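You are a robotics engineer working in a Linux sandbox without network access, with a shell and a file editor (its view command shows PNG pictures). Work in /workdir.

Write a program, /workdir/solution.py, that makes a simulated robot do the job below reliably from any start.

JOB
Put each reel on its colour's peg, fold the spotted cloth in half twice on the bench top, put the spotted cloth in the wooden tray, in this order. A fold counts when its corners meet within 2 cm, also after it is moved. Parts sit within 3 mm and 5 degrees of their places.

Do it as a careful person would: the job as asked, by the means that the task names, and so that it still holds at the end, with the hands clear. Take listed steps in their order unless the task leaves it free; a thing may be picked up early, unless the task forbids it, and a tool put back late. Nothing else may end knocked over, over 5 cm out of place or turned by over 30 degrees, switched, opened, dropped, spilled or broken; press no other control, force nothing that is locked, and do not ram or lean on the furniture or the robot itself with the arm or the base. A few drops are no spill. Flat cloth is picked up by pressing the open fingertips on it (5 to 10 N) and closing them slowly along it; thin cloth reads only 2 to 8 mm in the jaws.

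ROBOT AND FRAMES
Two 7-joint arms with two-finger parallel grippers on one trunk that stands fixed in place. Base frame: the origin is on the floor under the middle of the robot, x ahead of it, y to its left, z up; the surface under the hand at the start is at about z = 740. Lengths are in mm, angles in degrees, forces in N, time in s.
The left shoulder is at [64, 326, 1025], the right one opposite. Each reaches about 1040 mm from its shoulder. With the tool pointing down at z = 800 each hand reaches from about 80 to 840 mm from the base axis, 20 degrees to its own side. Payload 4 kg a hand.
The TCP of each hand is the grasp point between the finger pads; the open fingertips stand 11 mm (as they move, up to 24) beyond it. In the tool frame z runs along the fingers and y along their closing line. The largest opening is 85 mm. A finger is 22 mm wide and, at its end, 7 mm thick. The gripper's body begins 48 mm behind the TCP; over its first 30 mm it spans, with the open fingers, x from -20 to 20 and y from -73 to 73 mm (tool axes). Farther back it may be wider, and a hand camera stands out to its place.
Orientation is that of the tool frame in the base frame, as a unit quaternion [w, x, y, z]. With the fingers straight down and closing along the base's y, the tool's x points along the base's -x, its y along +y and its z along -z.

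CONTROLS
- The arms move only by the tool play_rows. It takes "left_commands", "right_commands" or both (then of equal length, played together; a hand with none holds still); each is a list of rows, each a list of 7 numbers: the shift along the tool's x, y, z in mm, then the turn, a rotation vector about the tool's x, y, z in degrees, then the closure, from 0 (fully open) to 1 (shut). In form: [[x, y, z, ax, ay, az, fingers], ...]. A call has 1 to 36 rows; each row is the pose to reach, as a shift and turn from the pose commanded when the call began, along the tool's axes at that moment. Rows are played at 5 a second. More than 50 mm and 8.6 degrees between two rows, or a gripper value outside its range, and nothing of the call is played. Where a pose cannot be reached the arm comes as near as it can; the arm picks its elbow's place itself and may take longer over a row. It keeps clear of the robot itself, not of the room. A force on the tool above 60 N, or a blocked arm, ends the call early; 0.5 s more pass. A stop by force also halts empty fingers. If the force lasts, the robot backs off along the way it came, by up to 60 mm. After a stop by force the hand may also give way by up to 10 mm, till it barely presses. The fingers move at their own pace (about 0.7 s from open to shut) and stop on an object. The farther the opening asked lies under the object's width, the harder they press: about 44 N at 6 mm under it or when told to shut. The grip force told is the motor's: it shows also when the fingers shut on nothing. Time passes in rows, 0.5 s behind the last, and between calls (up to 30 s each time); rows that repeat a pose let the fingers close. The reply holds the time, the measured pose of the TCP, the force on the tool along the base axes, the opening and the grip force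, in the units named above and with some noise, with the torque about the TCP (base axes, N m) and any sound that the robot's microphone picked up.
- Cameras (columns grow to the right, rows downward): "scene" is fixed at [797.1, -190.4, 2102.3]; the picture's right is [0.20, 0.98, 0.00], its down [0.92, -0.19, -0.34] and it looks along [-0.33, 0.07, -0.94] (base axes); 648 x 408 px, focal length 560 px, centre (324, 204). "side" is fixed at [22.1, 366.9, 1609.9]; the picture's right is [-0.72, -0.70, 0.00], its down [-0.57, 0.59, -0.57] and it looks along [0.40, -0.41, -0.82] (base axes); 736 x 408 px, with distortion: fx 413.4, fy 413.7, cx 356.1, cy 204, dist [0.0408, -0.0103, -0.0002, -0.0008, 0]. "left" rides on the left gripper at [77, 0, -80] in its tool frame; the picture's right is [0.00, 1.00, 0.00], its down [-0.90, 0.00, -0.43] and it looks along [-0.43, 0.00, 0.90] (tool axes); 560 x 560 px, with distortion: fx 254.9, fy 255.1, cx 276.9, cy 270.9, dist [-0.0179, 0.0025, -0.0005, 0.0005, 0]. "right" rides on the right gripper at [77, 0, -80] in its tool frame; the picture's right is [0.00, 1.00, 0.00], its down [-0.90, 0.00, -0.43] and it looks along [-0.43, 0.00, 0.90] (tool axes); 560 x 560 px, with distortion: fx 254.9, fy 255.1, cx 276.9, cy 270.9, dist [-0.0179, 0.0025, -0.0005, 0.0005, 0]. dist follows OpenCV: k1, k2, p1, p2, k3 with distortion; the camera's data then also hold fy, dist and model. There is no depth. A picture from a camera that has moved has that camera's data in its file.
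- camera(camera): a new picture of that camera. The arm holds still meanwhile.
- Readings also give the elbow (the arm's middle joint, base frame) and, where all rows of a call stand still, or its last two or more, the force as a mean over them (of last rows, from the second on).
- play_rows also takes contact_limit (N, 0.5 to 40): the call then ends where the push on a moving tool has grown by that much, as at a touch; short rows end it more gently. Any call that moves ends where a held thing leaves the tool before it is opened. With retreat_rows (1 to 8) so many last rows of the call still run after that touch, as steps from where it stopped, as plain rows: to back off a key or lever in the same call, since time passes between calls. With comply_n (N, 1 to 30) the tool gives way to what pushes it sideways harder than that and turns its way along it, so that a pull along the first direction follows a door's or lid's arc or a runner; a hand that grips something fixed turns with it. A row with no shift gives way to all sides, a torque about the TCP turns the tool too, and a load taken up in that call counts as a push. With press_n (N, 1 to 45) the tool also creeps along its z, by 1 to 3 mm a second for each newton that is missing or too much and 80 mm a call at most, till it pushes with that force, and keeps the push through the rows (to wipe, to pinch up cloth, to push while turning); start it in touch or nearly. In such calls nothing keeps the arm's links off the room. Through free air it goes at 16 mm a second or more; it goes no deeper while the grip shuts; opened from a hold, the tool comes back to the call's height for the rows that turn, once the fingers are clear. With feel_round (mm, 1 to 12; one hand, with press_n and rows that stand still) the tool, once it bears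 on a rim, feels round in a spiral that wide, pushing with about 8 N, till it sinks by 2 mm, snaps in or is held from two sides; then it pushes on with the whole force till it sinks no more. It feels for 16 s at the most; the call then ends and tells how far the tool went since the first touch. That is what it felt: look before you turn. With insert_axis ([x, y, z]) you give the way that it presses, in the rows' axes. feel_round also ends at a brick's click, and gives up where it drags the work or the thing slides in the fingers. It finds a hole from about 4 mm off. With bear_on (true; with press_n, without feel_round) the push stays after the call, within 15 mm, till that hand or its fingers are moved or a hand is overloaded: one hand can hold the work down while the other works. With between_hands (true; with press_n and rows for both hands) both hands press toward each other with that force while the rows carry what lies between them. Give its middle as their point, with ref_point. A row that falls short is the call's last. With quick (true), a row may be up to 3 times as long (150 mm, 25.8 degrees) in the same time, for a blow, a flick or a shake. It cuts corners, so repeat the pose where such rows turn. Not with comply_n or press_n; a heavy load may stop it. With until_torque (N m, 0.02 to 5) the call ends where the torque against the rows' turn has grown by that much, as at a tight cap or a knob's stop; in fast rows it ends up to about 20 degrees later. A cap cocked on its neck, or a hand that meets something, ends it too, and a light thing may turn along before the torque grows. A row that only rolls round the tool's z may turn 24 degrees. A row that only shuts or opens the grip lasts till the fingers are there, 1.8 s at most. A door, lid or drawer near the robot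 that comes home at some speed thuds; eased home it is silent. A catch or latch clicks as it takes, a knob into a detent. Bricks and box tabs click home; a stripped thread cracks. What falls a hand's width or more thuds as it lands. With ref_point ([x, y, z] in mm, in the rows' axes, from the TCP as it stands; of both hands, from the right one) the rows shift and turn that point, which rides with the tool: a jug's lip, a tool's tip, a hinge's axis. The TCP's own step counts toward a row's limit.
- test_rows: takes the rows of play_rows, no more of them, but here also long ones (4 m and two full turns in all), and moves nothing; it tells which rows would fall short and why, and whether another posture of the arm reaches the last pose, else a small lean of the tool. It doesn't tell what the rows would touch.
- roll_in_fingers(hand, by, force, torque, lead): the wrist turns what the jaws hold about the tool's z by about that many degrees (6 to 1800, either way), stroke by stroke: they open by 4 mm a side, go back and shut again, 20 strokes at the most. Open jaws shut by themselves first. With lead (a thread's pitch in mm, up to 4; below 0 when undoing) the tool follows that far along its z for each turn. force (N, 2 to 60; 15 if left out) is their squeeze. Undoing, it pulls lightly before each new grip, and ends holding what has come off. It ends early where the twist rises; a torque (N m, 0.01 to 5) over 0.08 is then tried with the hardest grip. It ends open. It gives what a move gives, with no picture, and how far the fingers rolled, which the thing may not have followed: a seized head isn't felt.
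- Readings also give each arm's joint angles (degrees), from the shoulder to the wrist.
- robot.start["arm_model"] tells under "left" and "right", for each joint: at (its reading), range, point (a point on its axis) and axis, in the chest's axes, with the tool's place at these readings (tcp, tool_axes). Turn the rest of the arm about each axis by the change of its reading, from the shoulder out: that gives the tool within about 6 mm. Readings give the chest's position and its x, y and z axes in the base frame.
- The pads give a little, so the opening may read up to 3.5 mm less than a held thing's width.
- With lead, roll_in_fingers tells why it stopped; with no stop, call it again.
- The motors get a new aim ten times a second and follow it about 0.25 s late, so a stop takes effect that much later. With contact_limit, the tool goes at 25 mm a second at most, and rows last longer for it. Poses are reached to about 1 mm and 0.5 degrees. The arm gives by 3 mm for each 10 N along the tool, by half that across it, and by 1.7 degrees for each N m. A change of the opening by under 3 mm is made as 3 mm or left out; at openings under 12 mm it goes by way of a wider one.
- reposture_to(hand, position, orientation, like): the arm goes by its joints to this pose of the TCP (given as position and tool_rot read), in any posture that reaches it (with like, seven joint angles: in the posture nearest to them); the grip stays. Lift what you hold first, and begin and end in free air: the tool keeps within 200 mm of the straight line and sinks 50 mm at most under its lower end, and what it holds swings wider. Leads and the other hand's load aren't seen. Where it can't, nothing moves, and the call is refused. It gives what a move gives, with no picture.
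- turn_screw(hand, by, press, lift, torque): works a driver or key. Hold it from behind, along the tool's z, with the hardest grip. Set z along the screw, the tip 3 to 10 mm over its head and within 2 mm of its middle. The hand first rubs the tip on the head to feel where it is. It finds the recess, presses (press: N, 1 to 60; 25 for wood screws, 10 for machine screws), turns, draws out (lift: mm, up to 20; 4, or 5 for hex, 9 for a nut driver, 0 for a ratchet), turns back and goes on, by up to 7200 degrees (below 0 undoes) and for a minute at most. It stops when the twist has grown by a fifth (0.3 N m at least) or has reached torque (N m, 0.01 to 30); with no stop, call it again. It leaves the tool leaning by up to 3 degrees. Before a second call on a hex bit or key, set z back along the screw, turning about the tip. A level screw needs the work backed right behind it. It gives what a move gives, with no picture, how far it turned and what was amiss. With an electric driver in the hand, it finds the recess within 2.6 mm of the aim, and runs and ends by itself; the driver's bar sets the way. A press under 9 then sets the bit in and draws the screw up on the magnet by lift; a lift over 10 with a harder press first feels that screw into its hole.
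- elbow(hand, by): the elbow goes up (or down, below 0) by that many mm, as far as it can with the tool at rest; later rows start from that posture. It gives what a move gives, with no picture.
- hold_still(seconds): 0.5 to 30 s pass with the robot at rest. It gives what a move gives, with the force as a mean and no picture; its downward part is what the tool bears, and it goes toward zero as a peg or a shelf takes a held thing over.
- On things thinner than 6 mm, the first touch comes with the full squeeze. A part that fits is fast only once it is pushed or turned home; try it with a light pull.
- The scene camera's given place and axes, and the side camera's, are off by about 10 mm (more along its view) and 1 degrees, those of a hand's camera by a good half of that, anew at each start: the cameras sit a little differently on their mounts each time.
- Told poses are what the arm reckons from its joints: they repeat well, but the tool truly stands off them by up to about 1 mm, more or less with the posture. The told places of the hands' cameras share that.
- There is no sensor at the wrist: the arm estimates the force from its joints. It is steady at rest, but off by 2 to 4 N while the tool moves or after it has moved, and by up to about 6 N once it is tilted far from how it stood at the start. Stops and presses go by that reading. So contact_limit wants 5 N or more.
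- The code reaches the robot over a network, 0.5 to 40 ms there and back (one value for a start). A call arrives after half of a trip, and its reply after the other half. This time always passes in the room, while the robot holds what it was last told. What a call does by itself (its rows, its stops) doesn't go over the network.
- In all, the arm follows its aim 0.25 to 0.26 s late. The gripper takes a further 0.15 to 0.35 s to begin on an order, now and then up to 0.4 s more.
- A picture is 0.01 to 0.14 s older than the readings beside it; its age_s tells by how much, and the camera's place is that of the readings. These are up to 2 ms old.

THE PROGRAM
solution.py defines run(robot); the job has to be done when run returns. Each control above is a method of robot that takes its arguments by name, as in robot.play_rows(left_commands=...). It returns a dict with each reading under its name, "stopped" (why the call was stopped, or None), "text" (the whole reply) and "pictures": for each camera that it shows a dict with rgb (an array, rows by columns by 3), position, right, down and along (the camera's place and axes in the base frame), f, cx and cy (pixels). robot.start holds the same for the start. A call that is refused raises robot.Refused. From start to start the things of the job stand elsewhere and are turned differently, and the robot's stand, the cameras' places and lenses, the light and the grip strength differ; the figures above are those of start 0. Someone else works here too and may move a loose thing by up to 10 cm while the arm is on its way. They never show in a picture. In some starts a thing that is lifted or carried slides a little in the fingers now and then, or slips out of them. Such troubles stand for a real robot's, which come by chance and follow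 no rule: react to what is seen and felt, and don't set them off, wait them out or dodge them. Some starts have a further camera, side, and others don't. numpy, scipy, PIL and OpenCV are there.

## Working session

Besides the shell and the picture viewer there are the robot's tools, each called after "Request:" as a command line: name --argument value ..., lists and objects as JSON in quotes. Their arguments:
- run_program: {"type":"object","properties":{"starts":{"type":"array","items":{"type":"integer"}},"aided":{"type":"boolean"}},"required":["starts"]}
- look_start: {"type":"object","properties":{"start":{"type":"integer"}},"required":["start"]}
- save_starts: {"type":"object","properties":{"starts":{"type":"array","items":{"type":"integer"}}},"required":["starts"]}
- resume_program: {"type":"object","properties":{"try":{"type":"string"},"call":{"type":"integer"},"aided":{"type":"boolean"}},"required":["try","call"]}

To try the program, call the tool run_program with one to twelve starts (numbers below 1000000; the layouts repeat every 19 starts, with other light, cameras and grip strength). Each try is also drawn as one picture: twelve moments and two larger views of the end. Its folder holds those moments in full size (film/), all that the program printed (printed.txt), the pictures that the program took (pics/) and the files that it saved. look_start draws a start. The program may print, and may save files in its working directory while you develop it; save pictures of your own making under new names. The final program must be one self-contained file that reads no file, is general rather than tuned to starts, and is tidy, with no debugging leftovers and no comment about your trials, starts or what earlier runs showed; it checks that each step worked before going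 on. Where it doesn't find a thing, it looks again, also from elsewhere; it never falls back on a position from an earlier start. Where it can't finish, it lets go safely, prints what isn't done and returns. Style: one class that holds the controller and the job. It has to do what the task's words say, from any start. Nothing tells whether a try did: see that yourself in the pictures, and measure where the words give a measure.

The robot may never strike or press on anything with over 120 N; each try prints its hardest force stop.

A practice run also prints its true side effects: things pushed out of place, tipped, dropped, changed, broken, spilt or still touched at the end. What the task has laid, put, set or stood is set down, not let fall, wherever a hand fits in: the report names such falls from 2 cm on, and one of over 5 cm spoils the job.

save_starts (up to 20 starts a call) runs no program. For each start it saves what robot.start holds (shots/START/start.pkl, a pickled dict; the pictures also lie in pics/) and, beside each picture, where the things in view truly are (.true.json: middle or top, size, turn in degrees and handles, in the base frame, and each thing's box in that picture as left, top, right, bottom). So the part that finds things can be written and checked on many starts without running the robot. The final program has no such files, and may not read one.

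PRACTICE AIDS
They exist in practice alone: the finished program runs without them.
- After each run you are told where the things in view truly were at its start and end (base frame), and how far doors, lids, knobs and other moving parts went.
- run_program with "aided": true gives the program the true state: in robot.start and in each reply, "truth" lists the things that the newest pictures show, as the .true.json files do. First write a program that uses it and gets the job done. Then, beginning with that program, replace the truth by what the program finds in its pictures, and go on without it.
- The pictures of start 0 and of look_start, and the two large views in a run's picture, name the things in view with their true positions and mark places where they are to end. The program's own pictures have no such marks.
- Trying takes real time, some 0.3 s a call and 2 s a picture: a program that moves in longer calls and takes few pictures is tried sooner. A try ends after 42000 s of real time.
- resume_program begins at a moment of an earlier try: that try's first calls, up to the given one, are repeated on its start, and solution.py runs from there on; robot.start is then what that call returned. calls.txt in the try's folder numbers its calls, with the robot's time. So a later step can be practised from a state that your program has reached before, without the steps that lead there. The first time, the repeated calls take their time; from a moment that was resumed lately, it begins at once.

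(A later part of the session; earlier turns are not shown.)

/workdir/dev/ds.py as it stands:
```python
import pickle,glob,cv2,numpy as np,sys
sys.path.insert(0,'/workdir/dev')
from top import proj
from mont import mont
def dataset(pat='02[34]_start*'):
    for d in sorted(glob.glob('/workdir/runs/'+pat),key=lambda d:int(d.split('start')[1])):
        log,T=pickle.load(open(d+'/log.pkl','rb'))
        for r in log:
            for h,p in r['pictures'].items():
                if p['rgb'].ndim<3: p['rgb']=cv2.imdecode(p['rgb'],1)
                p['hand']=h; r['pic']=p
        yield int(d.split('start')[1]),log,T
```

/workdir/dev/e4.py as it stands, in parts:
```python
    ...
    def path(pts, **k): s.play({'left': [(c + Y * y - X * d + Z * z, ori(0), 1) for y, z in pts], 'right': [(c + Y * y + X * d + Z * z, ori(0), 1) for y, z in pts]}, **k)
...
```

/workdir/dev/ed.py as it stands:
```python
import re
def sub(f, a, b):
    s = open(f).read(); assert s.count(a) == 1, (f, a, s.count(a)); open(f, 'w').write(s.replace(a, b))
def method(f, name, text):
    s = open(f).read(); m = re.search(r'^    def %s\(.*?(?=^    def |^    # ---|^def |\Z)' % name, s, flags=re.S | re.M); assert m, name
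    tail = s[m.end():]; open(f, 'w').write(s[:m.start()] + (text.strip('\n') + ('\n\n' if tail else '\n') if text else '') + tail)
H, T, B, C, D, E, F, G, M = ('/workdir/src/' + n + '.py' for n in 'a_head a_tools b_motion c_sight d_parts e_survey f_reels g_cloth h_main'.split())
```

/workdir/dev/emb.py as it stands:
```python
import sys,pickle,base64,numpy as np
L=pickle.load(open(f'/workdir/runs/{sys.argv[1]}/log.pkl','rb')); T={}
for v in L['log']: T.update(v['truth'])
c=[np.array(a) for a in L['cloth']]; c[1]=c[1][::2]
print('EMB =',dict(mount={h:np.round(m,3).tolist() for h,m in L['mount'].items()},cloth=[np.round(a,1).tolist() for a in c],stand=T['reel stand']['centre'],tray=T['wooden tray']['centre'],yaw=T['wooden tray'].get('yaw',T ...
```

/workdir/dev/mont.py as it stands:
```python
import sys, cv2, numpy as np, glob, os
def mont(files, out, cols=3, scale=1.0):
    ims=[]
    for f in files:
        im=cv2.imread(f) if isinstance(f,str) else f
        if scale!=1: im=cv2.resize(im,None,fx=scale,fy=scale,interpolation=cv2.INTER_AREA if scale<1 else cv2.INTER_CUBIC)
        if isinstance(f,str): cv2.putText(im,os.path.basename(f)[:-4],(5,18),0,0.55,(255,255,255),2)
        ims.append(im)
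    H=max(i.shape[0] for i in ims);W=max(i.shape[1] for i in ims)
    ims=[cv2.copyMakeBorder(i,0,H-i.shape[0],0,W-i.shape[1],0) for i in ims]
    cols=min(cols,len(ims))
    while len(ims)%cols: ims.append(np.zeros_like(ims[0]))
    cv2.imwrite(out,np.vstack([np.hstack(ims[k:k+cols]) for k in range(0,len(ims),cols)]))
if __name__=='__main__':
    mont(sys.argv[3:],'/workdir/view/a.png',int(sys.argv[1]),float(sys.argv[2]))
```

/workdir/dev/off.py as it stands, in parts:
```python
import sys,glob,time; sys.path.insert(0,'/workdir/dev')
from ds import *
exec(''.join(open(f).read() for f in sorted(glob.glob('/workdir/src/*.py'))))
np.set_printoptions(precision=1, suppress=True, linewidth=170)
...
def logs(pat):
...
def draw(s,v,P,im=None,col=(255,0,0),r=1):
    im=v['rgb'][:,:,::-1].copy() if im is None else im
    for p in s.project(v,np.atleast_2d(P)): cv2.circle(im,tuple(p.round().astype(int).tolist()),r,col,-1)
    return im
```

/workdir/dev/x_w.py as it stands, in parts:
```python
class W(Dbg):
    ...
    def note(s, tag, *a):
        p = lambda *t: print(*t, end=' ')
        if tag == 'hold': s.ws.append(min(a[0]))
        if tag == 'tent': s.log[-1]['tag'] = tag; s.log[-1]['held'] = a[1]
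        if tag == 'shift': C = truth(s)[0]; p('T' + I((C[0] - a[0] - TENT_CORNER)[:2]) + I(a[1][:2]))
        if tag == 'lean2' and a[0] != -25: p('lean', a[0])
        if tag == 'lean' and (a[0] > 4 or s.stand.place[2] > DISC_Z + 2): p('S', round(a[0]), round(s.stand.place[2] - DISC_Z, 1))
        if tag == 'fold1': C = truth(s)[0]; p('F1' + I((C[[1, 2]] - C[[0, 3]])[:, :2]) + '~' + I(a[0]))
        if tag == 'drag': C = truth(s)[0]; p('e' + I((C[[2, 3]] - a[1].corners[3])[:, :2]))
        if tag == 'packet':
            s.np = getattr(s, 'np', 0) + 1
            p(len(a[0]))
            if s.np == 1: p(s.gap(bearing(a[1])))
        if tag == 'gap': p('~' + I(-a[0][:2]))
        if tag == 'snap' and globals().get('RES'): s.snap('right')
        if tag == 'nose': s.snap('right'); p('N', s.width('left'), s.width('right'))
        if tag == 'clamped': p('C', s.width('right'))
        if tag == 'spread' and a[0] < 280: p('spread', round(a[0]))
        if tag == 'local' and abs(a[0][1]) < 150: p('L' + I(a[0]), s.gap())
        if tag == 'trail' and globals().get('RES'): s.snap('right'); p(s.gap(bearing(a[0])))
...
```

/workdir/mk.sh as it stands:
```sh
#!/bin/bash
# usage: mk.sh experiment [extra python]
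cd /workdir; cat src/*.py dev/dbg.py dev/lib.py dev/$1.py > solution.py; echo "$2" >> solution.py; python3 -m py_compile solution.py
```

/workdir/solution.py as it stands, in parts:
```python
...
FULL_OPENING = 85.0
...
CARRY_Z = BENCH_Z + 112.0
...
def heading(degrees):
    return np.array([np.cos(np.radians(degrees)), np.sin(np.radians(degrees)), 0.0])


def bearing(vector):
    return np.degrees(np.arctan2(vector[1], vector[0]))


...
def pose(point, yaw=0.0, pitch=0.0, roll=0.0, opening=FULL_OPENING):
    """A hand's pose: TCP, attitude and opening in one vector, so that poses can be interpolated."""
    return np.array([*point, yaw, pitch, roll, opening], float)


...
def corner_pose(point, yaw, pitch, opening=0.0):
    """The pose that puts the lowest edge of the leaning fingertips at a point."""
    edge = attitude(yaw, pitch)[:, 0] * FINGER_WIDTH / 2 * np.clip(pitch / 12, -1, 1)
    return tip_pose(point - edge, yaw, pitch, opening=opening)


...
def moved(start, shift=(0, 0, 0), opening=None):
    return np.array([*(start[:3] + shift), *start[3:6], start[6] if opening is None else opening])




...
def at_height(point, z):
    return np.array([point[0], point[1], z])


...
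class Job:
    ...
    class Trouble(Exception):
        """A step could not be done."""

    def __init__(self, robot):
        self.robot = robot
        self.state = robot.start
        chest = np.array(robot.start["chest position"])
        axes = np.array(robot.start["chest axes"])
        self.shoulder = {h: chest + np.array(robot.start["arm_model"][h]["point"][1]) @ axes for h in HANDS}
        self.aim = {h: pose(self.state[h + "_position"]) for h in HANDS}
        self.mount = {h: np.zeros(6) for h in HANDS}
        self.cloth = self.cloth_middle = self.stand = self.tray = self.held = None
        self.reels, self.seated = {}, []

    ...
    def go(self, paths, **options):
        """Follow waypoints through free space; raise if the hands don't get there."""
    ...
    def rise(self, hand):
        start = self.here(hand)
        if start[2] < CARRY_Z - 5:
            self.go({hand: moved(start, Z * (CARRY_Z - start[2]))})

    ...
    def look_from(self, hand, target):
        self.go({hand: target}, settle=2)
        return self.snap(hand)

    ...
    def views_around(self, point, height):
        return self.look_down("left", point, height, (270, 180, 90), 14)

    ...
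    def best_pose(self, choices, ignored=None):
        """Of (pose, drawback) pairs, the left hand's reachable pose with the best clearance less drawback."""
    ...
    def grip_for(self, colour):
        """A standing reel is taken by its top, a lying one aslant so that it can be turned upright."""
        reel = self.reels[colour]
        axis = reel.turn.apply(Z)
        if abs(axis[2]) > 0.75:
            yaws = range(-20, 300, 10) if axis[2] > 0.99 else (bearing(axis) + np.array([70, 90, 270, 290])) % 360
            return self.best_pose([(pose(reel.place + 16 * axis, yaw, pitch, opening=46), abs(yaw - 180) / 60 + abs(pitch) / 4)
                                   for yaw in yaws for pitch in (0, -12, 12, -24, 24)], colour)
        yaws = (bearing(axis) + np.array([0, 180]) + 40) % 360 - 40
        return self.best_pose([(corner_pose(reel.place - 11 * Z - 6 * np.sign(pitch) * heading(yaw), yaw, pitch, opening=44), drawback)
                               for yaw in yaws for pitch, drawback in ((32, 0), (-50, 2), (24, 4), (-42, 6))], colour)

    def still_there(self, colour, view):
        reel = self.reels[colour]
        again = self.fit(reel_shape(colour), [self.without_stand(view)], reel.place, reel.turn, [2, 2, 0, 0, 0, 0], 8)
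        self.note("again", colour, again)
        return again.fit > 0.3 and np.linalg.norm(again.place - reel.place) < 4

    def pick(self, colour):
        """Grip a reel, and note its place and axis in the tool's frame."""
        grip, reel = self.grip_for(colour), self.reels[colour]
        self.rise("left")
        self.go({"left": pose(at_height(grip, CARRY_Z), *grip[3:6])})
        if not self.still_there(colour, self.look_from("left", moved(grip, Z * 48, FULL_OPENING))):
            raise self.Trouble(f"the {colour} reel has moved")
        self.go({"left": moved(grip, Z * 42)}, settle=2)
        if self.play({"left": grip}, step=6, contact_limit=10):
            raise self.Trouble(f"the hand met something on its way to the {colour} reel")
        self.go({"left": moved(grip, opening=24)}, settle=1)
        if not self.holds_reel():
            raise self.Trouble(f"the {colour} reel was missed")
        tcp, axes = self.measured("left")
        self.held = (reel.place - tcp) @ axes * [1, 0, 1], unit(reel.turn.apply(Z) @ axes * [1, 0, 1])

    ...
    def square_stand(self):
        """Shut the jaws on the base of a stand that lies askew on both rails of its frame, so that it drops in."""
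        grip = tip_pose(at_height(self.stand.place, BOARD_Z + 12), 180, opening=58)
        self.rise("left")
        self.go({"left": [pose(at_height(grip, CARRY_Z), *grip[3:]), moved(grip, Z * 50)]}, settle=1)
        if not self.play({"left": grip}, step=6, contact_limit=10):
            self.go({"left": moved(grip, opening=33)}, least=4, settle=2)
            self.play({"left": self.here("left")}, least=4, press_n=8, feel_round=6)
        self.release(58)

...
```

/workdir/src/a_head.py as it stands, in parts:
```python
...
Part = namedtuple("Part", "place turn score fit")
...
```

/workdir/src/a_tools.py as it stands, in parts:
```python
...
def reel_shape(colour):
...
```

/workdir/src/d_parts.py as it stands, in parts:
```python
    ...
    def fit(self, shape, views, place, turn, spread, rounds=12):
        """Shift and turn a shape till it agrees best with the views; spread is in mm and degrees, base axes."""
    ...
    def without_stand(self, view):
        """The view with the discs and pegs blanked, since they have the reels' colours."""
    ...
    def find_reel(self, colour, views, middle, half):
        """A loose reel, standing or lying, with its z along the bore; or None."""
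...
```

Request:
resume_program --try "093_start3" --call 365 --aided true

```text
start 3: the program ran to its end; ended at 595 s after 79 calls; force stops 0; side effects: none; picture: runs/096_start3/film.png
truly, at the start (base frame, mm): red waxed thread reel middle [385.0, 145.0, 769.0], turned -90.0 degrees; yellow waxed thread reel middle [543.0, 57.0, 760.0], turned -76.0 degrees; blue waxed thread reel middle [217.0, 138.0, 754.0], turned -93.0 degrees; green waxed thread reel middle [313.0, 200.0, 760.0], turned -44.0 degrees; black waxed thread reel middle [444.0, 145.0, 769.0], turned -90.0 degrees; spotted cloth middle [462.0, -204.0, 741.0], its own corners [[321.0, -5.0, 741.0], [295.0, -366.0, 741.0], [594.0, -396.0, 741.0], [620.0, -35.0, 742.0]], 100% lying open; bench top top [585.0, -255.0, 740.0], turned -90.0 degrees; sewing tray top [384.0, -513.0, 745.0], turned -85.0 degrees; reel stand middle [385.0, 60.0, 771.0], turned -90.0 degrees; reel board middle [385.0, 100.0, 747.0], turned -90.0 degrees; wooden tray middle [384.0, -513.0, 752.0], turned -85.0 degrees
truly, at the end (base frame, mm): red waxed thread reel middle [287.0, 60.0, 783.0], turned -85.0 degrees; yellow waxed thread reel middle [336.0, 60.0, 783.0], turned -76.0 degrees; blue waxed thread reel middle [385.0, 59.0, 783.0], turned 5.0 degrees; green waxed thread reel middle [434.0, 60.0, 783.0], turned -45.0 degrees; black waxed thread reel middle [483.0, 60.0, 783.0], turned -90.0 degrees; spotted cloth middle [379.0, -519.0, 749.0], its own corners [[294.0, -438.0, 749.0], [297.0, -452.0, 752.0], [291.0, -448.0, 746.0], [296.0, -447.0, 748.0]], 27% lying open; bench top top [585.0, -255.0, 740.0], turned -90.0 degrees; sewing tray top [384.0, -513.0, 745.0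], turned -85.0 degrees; wooden tray middle [384.0, -513.0, 752.0], turned -85.0 degrees; reel stand middle [385.0, 60.0, 771.0], turned -90.0 degrees; reel board middle [385.0, 100.0, 747.0], turned -90.0 degrees; teal t-shirt middle [579.0, -746.0, 772.0], its own corners (two of the hem, then the upper outer ends) [[492.0, -753.0, 742.0], [564.0, -741.0, 741.0], [624.0, -844.0, 741.0], [520.0, -670.0, 741.0]], the middle of its top edge [666.0, -769.0, 742.0], 21% lying open
Ur 25 G13[[-12,-3],[-5,-6],[-5,1]] N 3.3 3.7 G14[[-13,-3],[-3,-6],[-4,-1]] G13[[-12,-2],[-3,-6],[-3,0]] G14[[-13,-2],[-2,-6],[-3,0]] 23 L[0,-7] G15[[-3,14],[-6,4],[-1,5]] wmin 3.3
```

```bash
cd /workdir; python3 dev/emb.py 093_start8 > /tmp/emb; ./mk.sh x_w "$(cat /tmp/emb); RES='s.lay_in_tray()'"
```

```text
(no output)
```

Request:
resume_program --try "093_start8" --call 319 --aided true

```text
start 8: the program ran to its end; ended at 541 s after 79 calls; force stops 0; side effects: none; picture: runs/097_start8/film.png
truly, at the start (base frame, mm): red waxed thread reel middle [442.0, 280.0, 769.0], turned 138.0 degrees; yellow waxed thread reel middle [602.0, 228.0, 754.0], turned -92.0 degrees; blue waxed thread reel middle [255.0, 270.0, 754.0], turned 96.0 degrees; green waxed thread reel middle [343.0, 266.0, 769.0], turned -67.0 degrees; black waxed thread reel middle [520.0, 238.0, 769.0], turned -38.0 degrees; spotted cloth middle [524.0, -117.0, 741.0], its own corners [[456.0, 114.0, 748.0], [314.0, -217.0, 742.0], [590.0, -321.0, 772.0], [728.0, -9.0, 742.0]], 100% lying open; bench top top [635.0, -155.0, 740.0], turned -90.0 degrees; sewing tray top [436.0, -404.0, 745.0], turned -102.0 degrees; reel board middle [435.0, 200.0, 747.0], turned -90.0 degrees;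 reel stand middle [435.0, 160.0, 771.0], turned -90.0 degrees; wooden tray middle [436.0, -404.0, 752.0], turned -102.0 degrees
truly, at the end (base frame, mm): red waxed thread reel middle [337.0, 159.0, 783.0], turned 138.0 degrees; yellow waxed thread reel middle [386.0, 160.0, 783.0], turned -75.0 degrees; blue waxed thread reel middle [435.0, 160.0, 783.0], turned -174.0 degrees; green waxed thread reel middle [484.0, 160.0, 783.0], turned -74.0 degrees; black waxed thread reel middle [533.0, 160.0, 783.0], turned -27.0 degrees; spotted cloth middle [439.0, -410.0, 749.0], its own corners [[382.0, -306.0, 749.0], [381.0, -319.0, 752.0], [381.0, -315.0, 746.0], [385.0, -316.0, 748.0]], 27% lying open; bench top top [635.0, -155.0, 740.0], turned -90.0 degrees; sewing tray top [436.0, -404.0, 745.0], turned -102.0 degrees; wooden tray middle [436.0, -404.0, 752.0], turned -102.0 degrees; reel stand middle [435.0, 160.0, 771.0], turned -90.0 degrees; reel board middle [435.0, 200.0, 747.0], turned -90.0 degrees; teal t-shirt middle [629.0, -646.0, 772.0], its own corners (two of the hem, then the upper outer ends) [[541.0, -654.0, 742.0], [614.0, -641.0, 741.0], [674.0, -744.0, 741.0], [570.0, -570.0, 741.0]], the middle of its top edge [716.0, -669.0, 742.0], 21% lying open
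Ur 25 G13[[-12,-5],[-7,-2],[-5,2]] N 2.7 3.2 G13[[-13,-3],[-5,0],[-4,4]] G13[[-12,-2],[-5,0],[-4,4]] G12[[-12,-2],[-5,-1],[-4,3]] 24 L[3,-7] G13[[1,13],[0,4],[4,3]] wmin 2.7
```

```bash
cd /workdir; cat > dev/t19.py <<'EOF'
import sys; sys.path.insert(0,'/workdir/dev')
from off import *
from mont import mont
a=[]
for pat in sys.argv[1:]:
  for n,s,L in logs(pat):
    k=[i for i,v in enumerate(L) if v['hand']=='right' and 60<v['width']<70]
    for v in [L[i] for i in k]+[L[k[-1]+1],L[-1]]:
        im=v['rgb'][:,:,::-1].copy()[40:460,70:490]; cv2.putText(im,f"{n}",(15,30),0,0.9,(0,0,255),2); a.append(im)
mont(a,'/workdir/view/a.png',4,0.7)
EOF
python3 dev/t19.py "096*" "097*"; python3 dev/emb.py 093_start67 > /tmp/emb; ./mk.sh x_w "$(cat /tmp/emb); RES='s.stand=Part(np.array([387,107,767.3]),Rotation.identity(),0,0); s.aim[\"left\"][3]=180; s.square_stand(); print([t[2] for t in s.trace]); s.survey_stand(); print(s.stand.place)'"
```

```text
(no output)
```

View /workdir/view/a.png

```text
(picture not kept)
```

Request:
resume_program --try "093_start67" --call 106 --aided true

```text
start 67: the program ran to its end; ended at 175 s after 18 calls; force stops 0; side effects: none; picture: runs/098_start67/film.png
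truly, at the start (base frame, mm): red waxed thread reel middle [391.0, 276.0, 754.0], turned -5.0 degrees; yellow waxed thread reel middle [325.0, 230.0, 769.0], turned -177.0 degrees; blue waxed thread reel middle [235.0, 246.0, 760.0], turned 47.0 degrees; green waxed thread reel middle [544.0, 140.0, 760.0], turned -27.0 degrees; black waxed thread reel middle [471.0, 189.0, 769.0], turned -109.0 degrees; spotted cloth middle [441.0, -107.0, 741.0], its own corners [[332.0, 105.0, 754.0], [253.0, -240.0, 741.0], [543.0, -316.0, 741.0], [621.0, 38.0, 742.0]], 100% lying open; bench top top [585.0, -205.0, 740.0], turned -90.0 degrees; sewing tray top [332.0, -463.0, 745.0], turned -89.0 degrees; reel stand middle [384.0, 134.0, 769.0], turned 91.0 degrees; reel board middle [385.0, 150.0, 747.0], turned -90.0 degrees
truly, at the end (base frame, mm): red waxed thread reel middle [391.0, 276.0, 754.0], turned -5.0 degrees; yellow waxed thread reel middle [328.0, 231.0, 769.0], turned -177.0 degrees; blue waxed thread reel middle [232.0, 251.0, 760.0], turned 51.0 degrees; green waxed thread reel middle [544.0, 140.0, 760.0], turned -27.0 degrees; black waxed thread reel middle [475.0, 190.0, 769.0], turned -110.0 degrees; spotted cloth middle [462.0, -146.0, 741.0], its own corners [[354.0, 65.0, 741.0], [273.0, -279.0, 741.0], [564.0, -357.0, 741.0], [643.0, -3.0, 742.0]], 100% lying open; bench top top [585.0, -205.0, 740.0], turned -90.0 degrees; sewing tray top [332.0, -463.0, 745.0], turned -89.0 degrees; reel stand middle [389.0, 111.0, 771.0], turned -90.0 degrees; reel board middle [389.0, 151.0, 747.0], turned -90.0 degrees; wooden tray middle [332.0, -463.0, 752.0], turned -89.0 degrees; teal t-shirt middle [579.0, -696.0, 772.0], its own corners (two of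 the hem, then the upper outer ends) [[491.0, -704.0, 742.0], [564.0, -691.0, 741.0], [624.0, -794.0, 741.0], [520.0, -620.0, 741.0]], the middle of its top edge [666.0, -719.0, 742.0], 21% lying open
[None, None, None, None, None, None, None]
[389.3 110.5 762.2]
wmin 0
```

```bash
cd /workdir; cat > dev/t20.py <<'EOF'
import sys; sys.path.insert(0,'/workdir/dev')
from off import *
from mont import mont
I=lambda a:str(np.array(a).round().astype(int).tolist()).replace(' ','')
pat,c=sys.argv[1:3]; a=[]
for n,s,L in logs(pat):
    T={}; s.note=lambda *a:None
    for i,v in enumerate(L):
        T.update(v['truth'])
        if v['hand']=='left' and v['tcp'][0][2]<850 and c in T and np.linalg.norm(v['tcp'][0][:2]-T[c]['centre'][:2])<35:
            s.stand=Part(np.array(T['reel stand']['centre'])-[0,0,7.7],Rotation.identity(),0,0)
            sv=[u for u in L[:i] if u['hand']=='left' and u['tcp'][0][2]>900][-3:]
            r=s.find_reel(c,[s.without_stand(u) for u in sv],s.stand.place+70*Y,260)
            g=s.fit(reel_shape(c),[s.without_stand(v)],r.place,r.turn,[2,2,0,0,0,0],8)
            print(round(v['clock']),'true',I(T[c]['centre']),T[c]['tilt'],'survey',I(r.place),I(r.turn.apply(Z)*100),round(r.fit,2),'again',I(g.place),round(g.fit,2))
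            a.append(draw(s,v,r.place,r=3))
mont(a[:3],'/workdir/view/a.png',3,0.6)
EOF
python3 dev/t20.py 093_start61 yellow; python3 dev/t20.py 093_start3 blue;  python3 dev/t20.py 093_start7 red; python3 dev/t20.py 093_start6 yellow; python3 dev/t20.py 093_start61 yellow >/dev/null
```

```text
164 true [562,138,754] 90 survey [562,138,754] [-100,-4,0] 0.75 again [562,139,754] 0.77
296 true [534,279,760] 0 survey [537,283,760] [0,0,100] 0.92 again [535,279,760] 0.96
312 true [534,279,760] 0 survey [537,282,760] [0,0,100] 0.78 again [534,280,760] 0.81
327 true [534,279,760] 0 survey [532,274,769] [0,0,100] 0.71 again [542,276,769] 0.44
343 true [534,279,760] 0 survey [531,274,769] [0,0,100] 0.69 again [540,280,769] 0.65
360 true [534,279,760] 0 survey [531,274,769] [0,0,100] 0.71 again [539,279,769] 0.66
386 true [534,279,760] 0 survey [534,279,760] [0,0,100] 0.77 again [534,280,760] 0.83
136 true [217,138,754] 90 survey [216,139,754] [100,-5,0] 0.74 again [215,138,754] 0.76
266 true [532,274,760] 180 survey [540,271,751] [42,-78,46] 0.5 again [549,264,751] 0.22
282 true [532,274,760] 180 survey [540,272,750] [43,-81,40] 0.48 again [531,276,750] 0.48
307 true [532,274,760] 180 survey [533,274,760] [0,0,100] 0.74 again [532,274,760] 0.78
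163 true [440,265,754] 90 survey [440,265,754] [-12,-99,0] 0.81 again [439,263,754] 0.68
230 true [501,360,760] 0 survey [502,360,760] [0,0,100] 0.72 again [501,359,760] 0.85
146 true [482,143,769] 0 survey [483,143,769] [0,0,100] 0.67 again [482,143,769] 0.83
```

View /workdir/view/a.png

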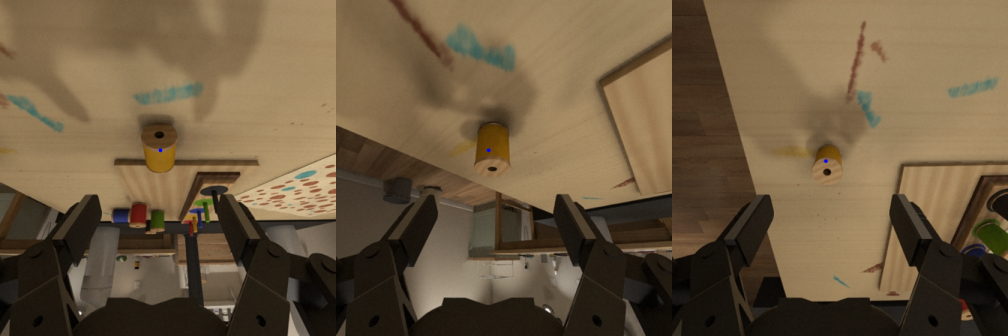

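```bash
cd /workdir; cat > /tmp/e5.py <<'EOF'
import sys; sys.path.insert(0,'/workdir/dev')
from ed import *
method(F,'still_there','''
    def reach_for(self, colour):
        """Go above a reel and give its grip. If a close look doesn't find it there, look for it from all sides."""
        for _ in range(2):
            grip, reel = self.grip_for(colour), self.reels[colour]
            self.rise("left")
            self.go({"left": pose(at_height(grip, CARRY_Z), *grip[3:6])})
            view = self.without_stand(self.look_from("left", moved(grip, Z * 48, FULL_OPENING)))
            again = self.fit(reel_shape(colour), [view], reel.place, reel.turn, [2, 2, 0, 0, 0, 0], 8)
            if again.fit > 0.3 and np.linalg.norm(again.place - reel.place) < 4:
                return grip
            self.note("again", colour)
            views = [self.without_stand(view) for view in self.views_around(reel.place, 210)]
            self.reels[colour] = self.find_reel(colour, views, reel.place, 150)
            if not self.reels[colour]:
                break
        raise self.Trouble(f"the {colour} reel is not where it was seen")
''')
sub(F,'''        grip, reel = self.grip_for(colour), self.reels[colour]
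        self.rise("left")
        self.go({"left": pose(at_height(grip, CARRY_Z), *grip[3:6])})
        if not self.still_there(colour, self.look_from("left", moved(grip, Z * 48, FULL_OPENING))):
            raise self.Trouble(f"the {colour} reel has moved")
''','''        grip = self.reach_for(colour)
        reel = self.reels[colour]
''')
sub(F,'''"""Shut the jaws on the base of a stand that lies askew on both rails of its frame, so that it drops in."""''','''"""Grip the base of a stand that lies level on the rails of its frame, and feel round till it drops in."""''')
sub(F,'''            return self.best_pose([(pose(reel.place + 16 * axis, yaw, pitch, opening=46), abs(yaw - 180) / 60 + abs(pitch) / 4)
                                   for yaw in yaws for pitch in (0, -12, 12, -24, 24)], colour)
        yaws = (bearing(axis) + np.array([0, 180]) + 40) % 360 - 40
        return self.best_pose([(corner_pose(reel.place - 11 * Z - 6 * np.sign(pitch) * heading(yaw), yaw, pitch, opening=44), drawback)
                               for yaw in yaws for pitch, drawback in ((32, 0), (-50, 2), (24, 4), (-42, 6))], colour)
''','''            choices = [(pose(reel.place + 16 * axis, yaw, pitch, opening=46), abs(yaw - 180) / 60 + abs(pitch) / 4)
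                       for yaw in yaws for pitch in (0, -12, 12, -24, 24)]
        else:
            yaws = (bearing(axis) + np.array([0, 180]) + 40) % 360 - 40
            choices = [(corner_pose(reel.place - 11 * Z - 6 * np.sign(pitch) * heading(yaw), yaw, pitch, 44), drawback)
                       for yaw in yaws for pitch, drawback in ((32, 0), (-50, 2), (24, 4), (-42, 6))]
        return self.best_pose(choices, colour)
''')
sub('/workdir/dev/x_w.py',"        if tag == 'gap'","        if tag == 'again': p('A' + a[0])\n        if tag == 'gap'")
EOF
python3 /tmp/e5.py; cat > final.py <<'EOF'
import glob, re, ast, builtins
parts=[open(f).read() for f in sorted(glob.glob('/workdir/src/*.py'))]
main=parts.pop(); text=parts[0].rstrip('\n')+'\n\n\n'+parts[1].strip('\n')+'\n\n\n'+'\n\n'.join(p.strip('\n') for p in parts[2:]+[main])+'\n'
text=re.sub(r'^ *self\.note\(.*\n','',text,flags=re.M)
text=re.sub(r'\n\n\n+(    )',r'\n\n\1',text); text=re.sub(r'\n{4,}','\n\n\n',text)
open('/workdir/solution.py','w').write(text); tree=ast.parse(text)
for i,l in enumerate(text.split('\n'),1):
    if len(l)>120: print('long',len(l),l.strip()[:150])
used={n.id for n in ast.walk(tree) if isinstance(n,ast.Name) and isinstance(n.ctx,ast.Load)}|{n.attr for n in ast.walk(tree) if isinstance(n,ast.Attribute) and isinstance(n.ctx,ast.Load)}
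defs={n.name for n in ast.walk(tree) if isinstance(n,ast.FunctionDef)}|{n.id for n in ast.walk(tree) if isinstance(n,ast.Name) and isinstance(n.ctx,ast.Store)}|{(a.asname or a.name) for n in ast.walk(tree) if isinstance(n,(ast.Import,ast.ImportFrom)) for a in n.names}
args={a.arg for n in ast.walk(tree) if isinstance(n,ast.arguments) for a in n.args+([n.kwarg] if n.kwarg else [])}
print('unused',defs-used-{'run','__init__','_'})
names={n.id for n in ast.walk(tree) if isinstance(n,ast.Name) and isinstance(n.ctx,ast.Load)}
print('undefined',names-defs-args-set(dir(builtins))-{'Job','trouble'})
selfattr={n.attr for n in ast.walk(tree) if isinstance(n,ast.Attribute) and isinstance(n.value,ast.Name) and n.value.id=='self'}
stored={n.attr for n in ast.walk(tree) if isinstance(n,ast.Attribute) and isinstance(n.ctx,ast.Store)}
print('self?',selfattr-defs-stored-{'Trouble'},'lines',text.count('\n'))
for f in ast.walk(tree):
    if isinstance(f,ast.FunctionDef):
        st={n.id for n in ast.walk(f) if isinstance(n,ast.Name) and isinstance(n.ctx,ast.Store)}|{a.arg for a in f.args.args}; ld={n.id for n in ast.walk(f) if isinstance(n,ast.Name) and isinstance(n.ctx,ast.Load)}
        if st-ld-{'_','self'}: print('local unused',f.name,st-ld-{'_','self'})
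EOF
python3 final.py; sed -n 36,85p solution.py
```

```text
long 126 boxes = [((-11, 11), (inner + 1, inner + 8), (tip - 20, tip)), ((-11, 11), (inner + 2, inner + 15), (tip - 40, tip - 22)),
long 123 found = [(self.lens(view)[0], self.corner_of(outline, near, directions)) for view, outline in zip(views, outlines)]
long 121 seen, _ = self.agreement(halo * ([1] * 8 + [0, 1]), views, at_height(reel.place, BENCH_Z)[None], np.eye(3)[None])
long 124 bodies = [(reel.place, reel.turn, REEL_RADIUS) for colour, reel in self.reels.items() if reel and colour != ignored]
long 123 bodies += [(self.seat(colour), self.stand.turn, REEL_RADIUS if colour in self.seated else 4) for colour in COLOURS]
long 121 point = at_height(peg + (base - peg) * np.sin(angle), BOARD_Z + 10 + 20 * np.cos(angle) + 32 * np.sin(angle))
long 124 return {"left": tip_pose(crease, 0, pitch, roll, opening), "right": tip_pose(point, -90, skew, 90 - slope, opening)}
long 122 return tip_pose(tip + (TIP_OPENING / 2 - TIP_DEPTH) * outward + 3 * Z, bearing(outward) + 270, 0, -7, TIP_OPENING)
unused {'rating'}
undefined set()
self? set() lines 1420
local unused best_pose {'rating'}
local unused set_on_peg {'k'}
# Yaw, pitch, height and offset from the cloth's middle of the views that calibrate a hand's camera.
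CLOTH_VIEWS = ((30, -7, 400, 0, 0), (80, -28, 300, 20, -80), (100, -7, 200, -100, 120),
               (140, 10, 290, 0, 0), (190, -7, 200, 100, 120), (240, -7, 320, -90, -90))

# The fingertips' way, level and in height, that lays the hanging cloth down folded once.
FIRST_LAY = ((0, 15, 138, 178, 295), (181, 174, 154, 134, 10))
# How the middle line is pinched: the grips' distance from the hems, and the opening.
RIDGE_INSET, RIDGE_OPENING = 17.0, 38.0
# The raised hem's height, the attitude of the hand that clamps it, and the way of its lower finger under the hem.
TENT_HEIGHT = 95.0
CLAMP_ATTITUDE, CLAMP_OPENING = (-104, -22, 50), 54.0
CLAMP_WAY = ((-51, -80, 42), (-54, -52, 12), (-9, -52, 12), (-12, -104, 12))
TENT_CORNER = np.array([-57.0, -127.0, 0.0])
# From the clamp's fingertips: the other hand along the hem, and the cloth's corner along the strip and the hem.
HEM_SPAN, HEM_BACK, CLAMPED_CORNER = 122.0, 15.0, np.array([-40.0, -41.0, 0.0])
HEM_ANGLES = ((-10, -25, -66), (-48, -58, -80), (5, 8, 10))
LOWER_MIDDLE = np.array([0.0, -5.0, 0.0])
RELEASE = (72, 22, 30, 20)
# Ways of the clamp's fingertips, ahead and in height, with the cloth's slope in the jaws:
# they lift the strip, lay its lower half down, and bring the hem back onto that.
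HEM_LIFT = ((0, 110, 45), (30, 210, 60), (30, 290, 70))
SECOND_DRAG = ((15, 275, 70), (110, 245, 70), (175, 195, 70), (240, 130, 70))
SECOND_LAY = ((85, 108, 62), (35, 68, 55), (10, 35, 52), (0, 14, 52))
# Estimated gaps between the corners of a fold above this are beyond what the cameras could get wrong.
WORST_GAP = 35.0
# The least opening of jaws that hold two layers, and the range for four.
TWO_LAYERS, FOUR_LAYERS = 1.5, (2.0, 5.6)
# Half the length and width of the twice folded cloth, the packet.
PACKET_HALF = (75.0, 90.0)
# How far the rounded creases stay behind the cloth's centre, and the last one's angle to the cloth's edge.
TIP_ROUNDING, CREASE_SKEW = (5.0, 1.5), 2.0
# The pinch at the packet's folded tip: the inner finger's distance from it, the opening, and how high it is raised.
TIP_DEPTH, TIP_OPENING, TIP_HEIGHT = 36.0, 42.0, 66.0
# The clamp on the packet's last crease: attitude with that crease ahead, opening, roll in the tray,
# and the way of its lower finger, outward and up from the crease.
NOSE_ATTITUDE, NOSE_OPENING, NOSE_ROLL = np.array([-76, -22, -50]), 66.0, -35.0
NOSE_WAY = ((90, 90), (35, 0), (-32, 0))
# The clamp's place from the tray's middle, inward and to the left of that.
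NOSE_IN_TRAY = (20.0, -12.0)
# The clamp's height over the bench at so many millimetres before its place in the tray.
OVER_RIM = ((0, 50, 110, 200, 260), (17, 36, 48, 48, 22))

Part = namedtuple("Part", "place turn score fit")
Cloth = namedtuple("Cloth", "spots outline corners")
# The top layer's spots, where the creases meet, the last crease's outward normal, the top layer's corner.
Packet = namedtuple("Packet", "spots tip ahead corner")


def attitude(yaw=0.0, pitch=0.0, roll=0.0):
    """Tool axes. All zero: fingers down, closing along y; pitch leans the fingers away from the camera."""
```

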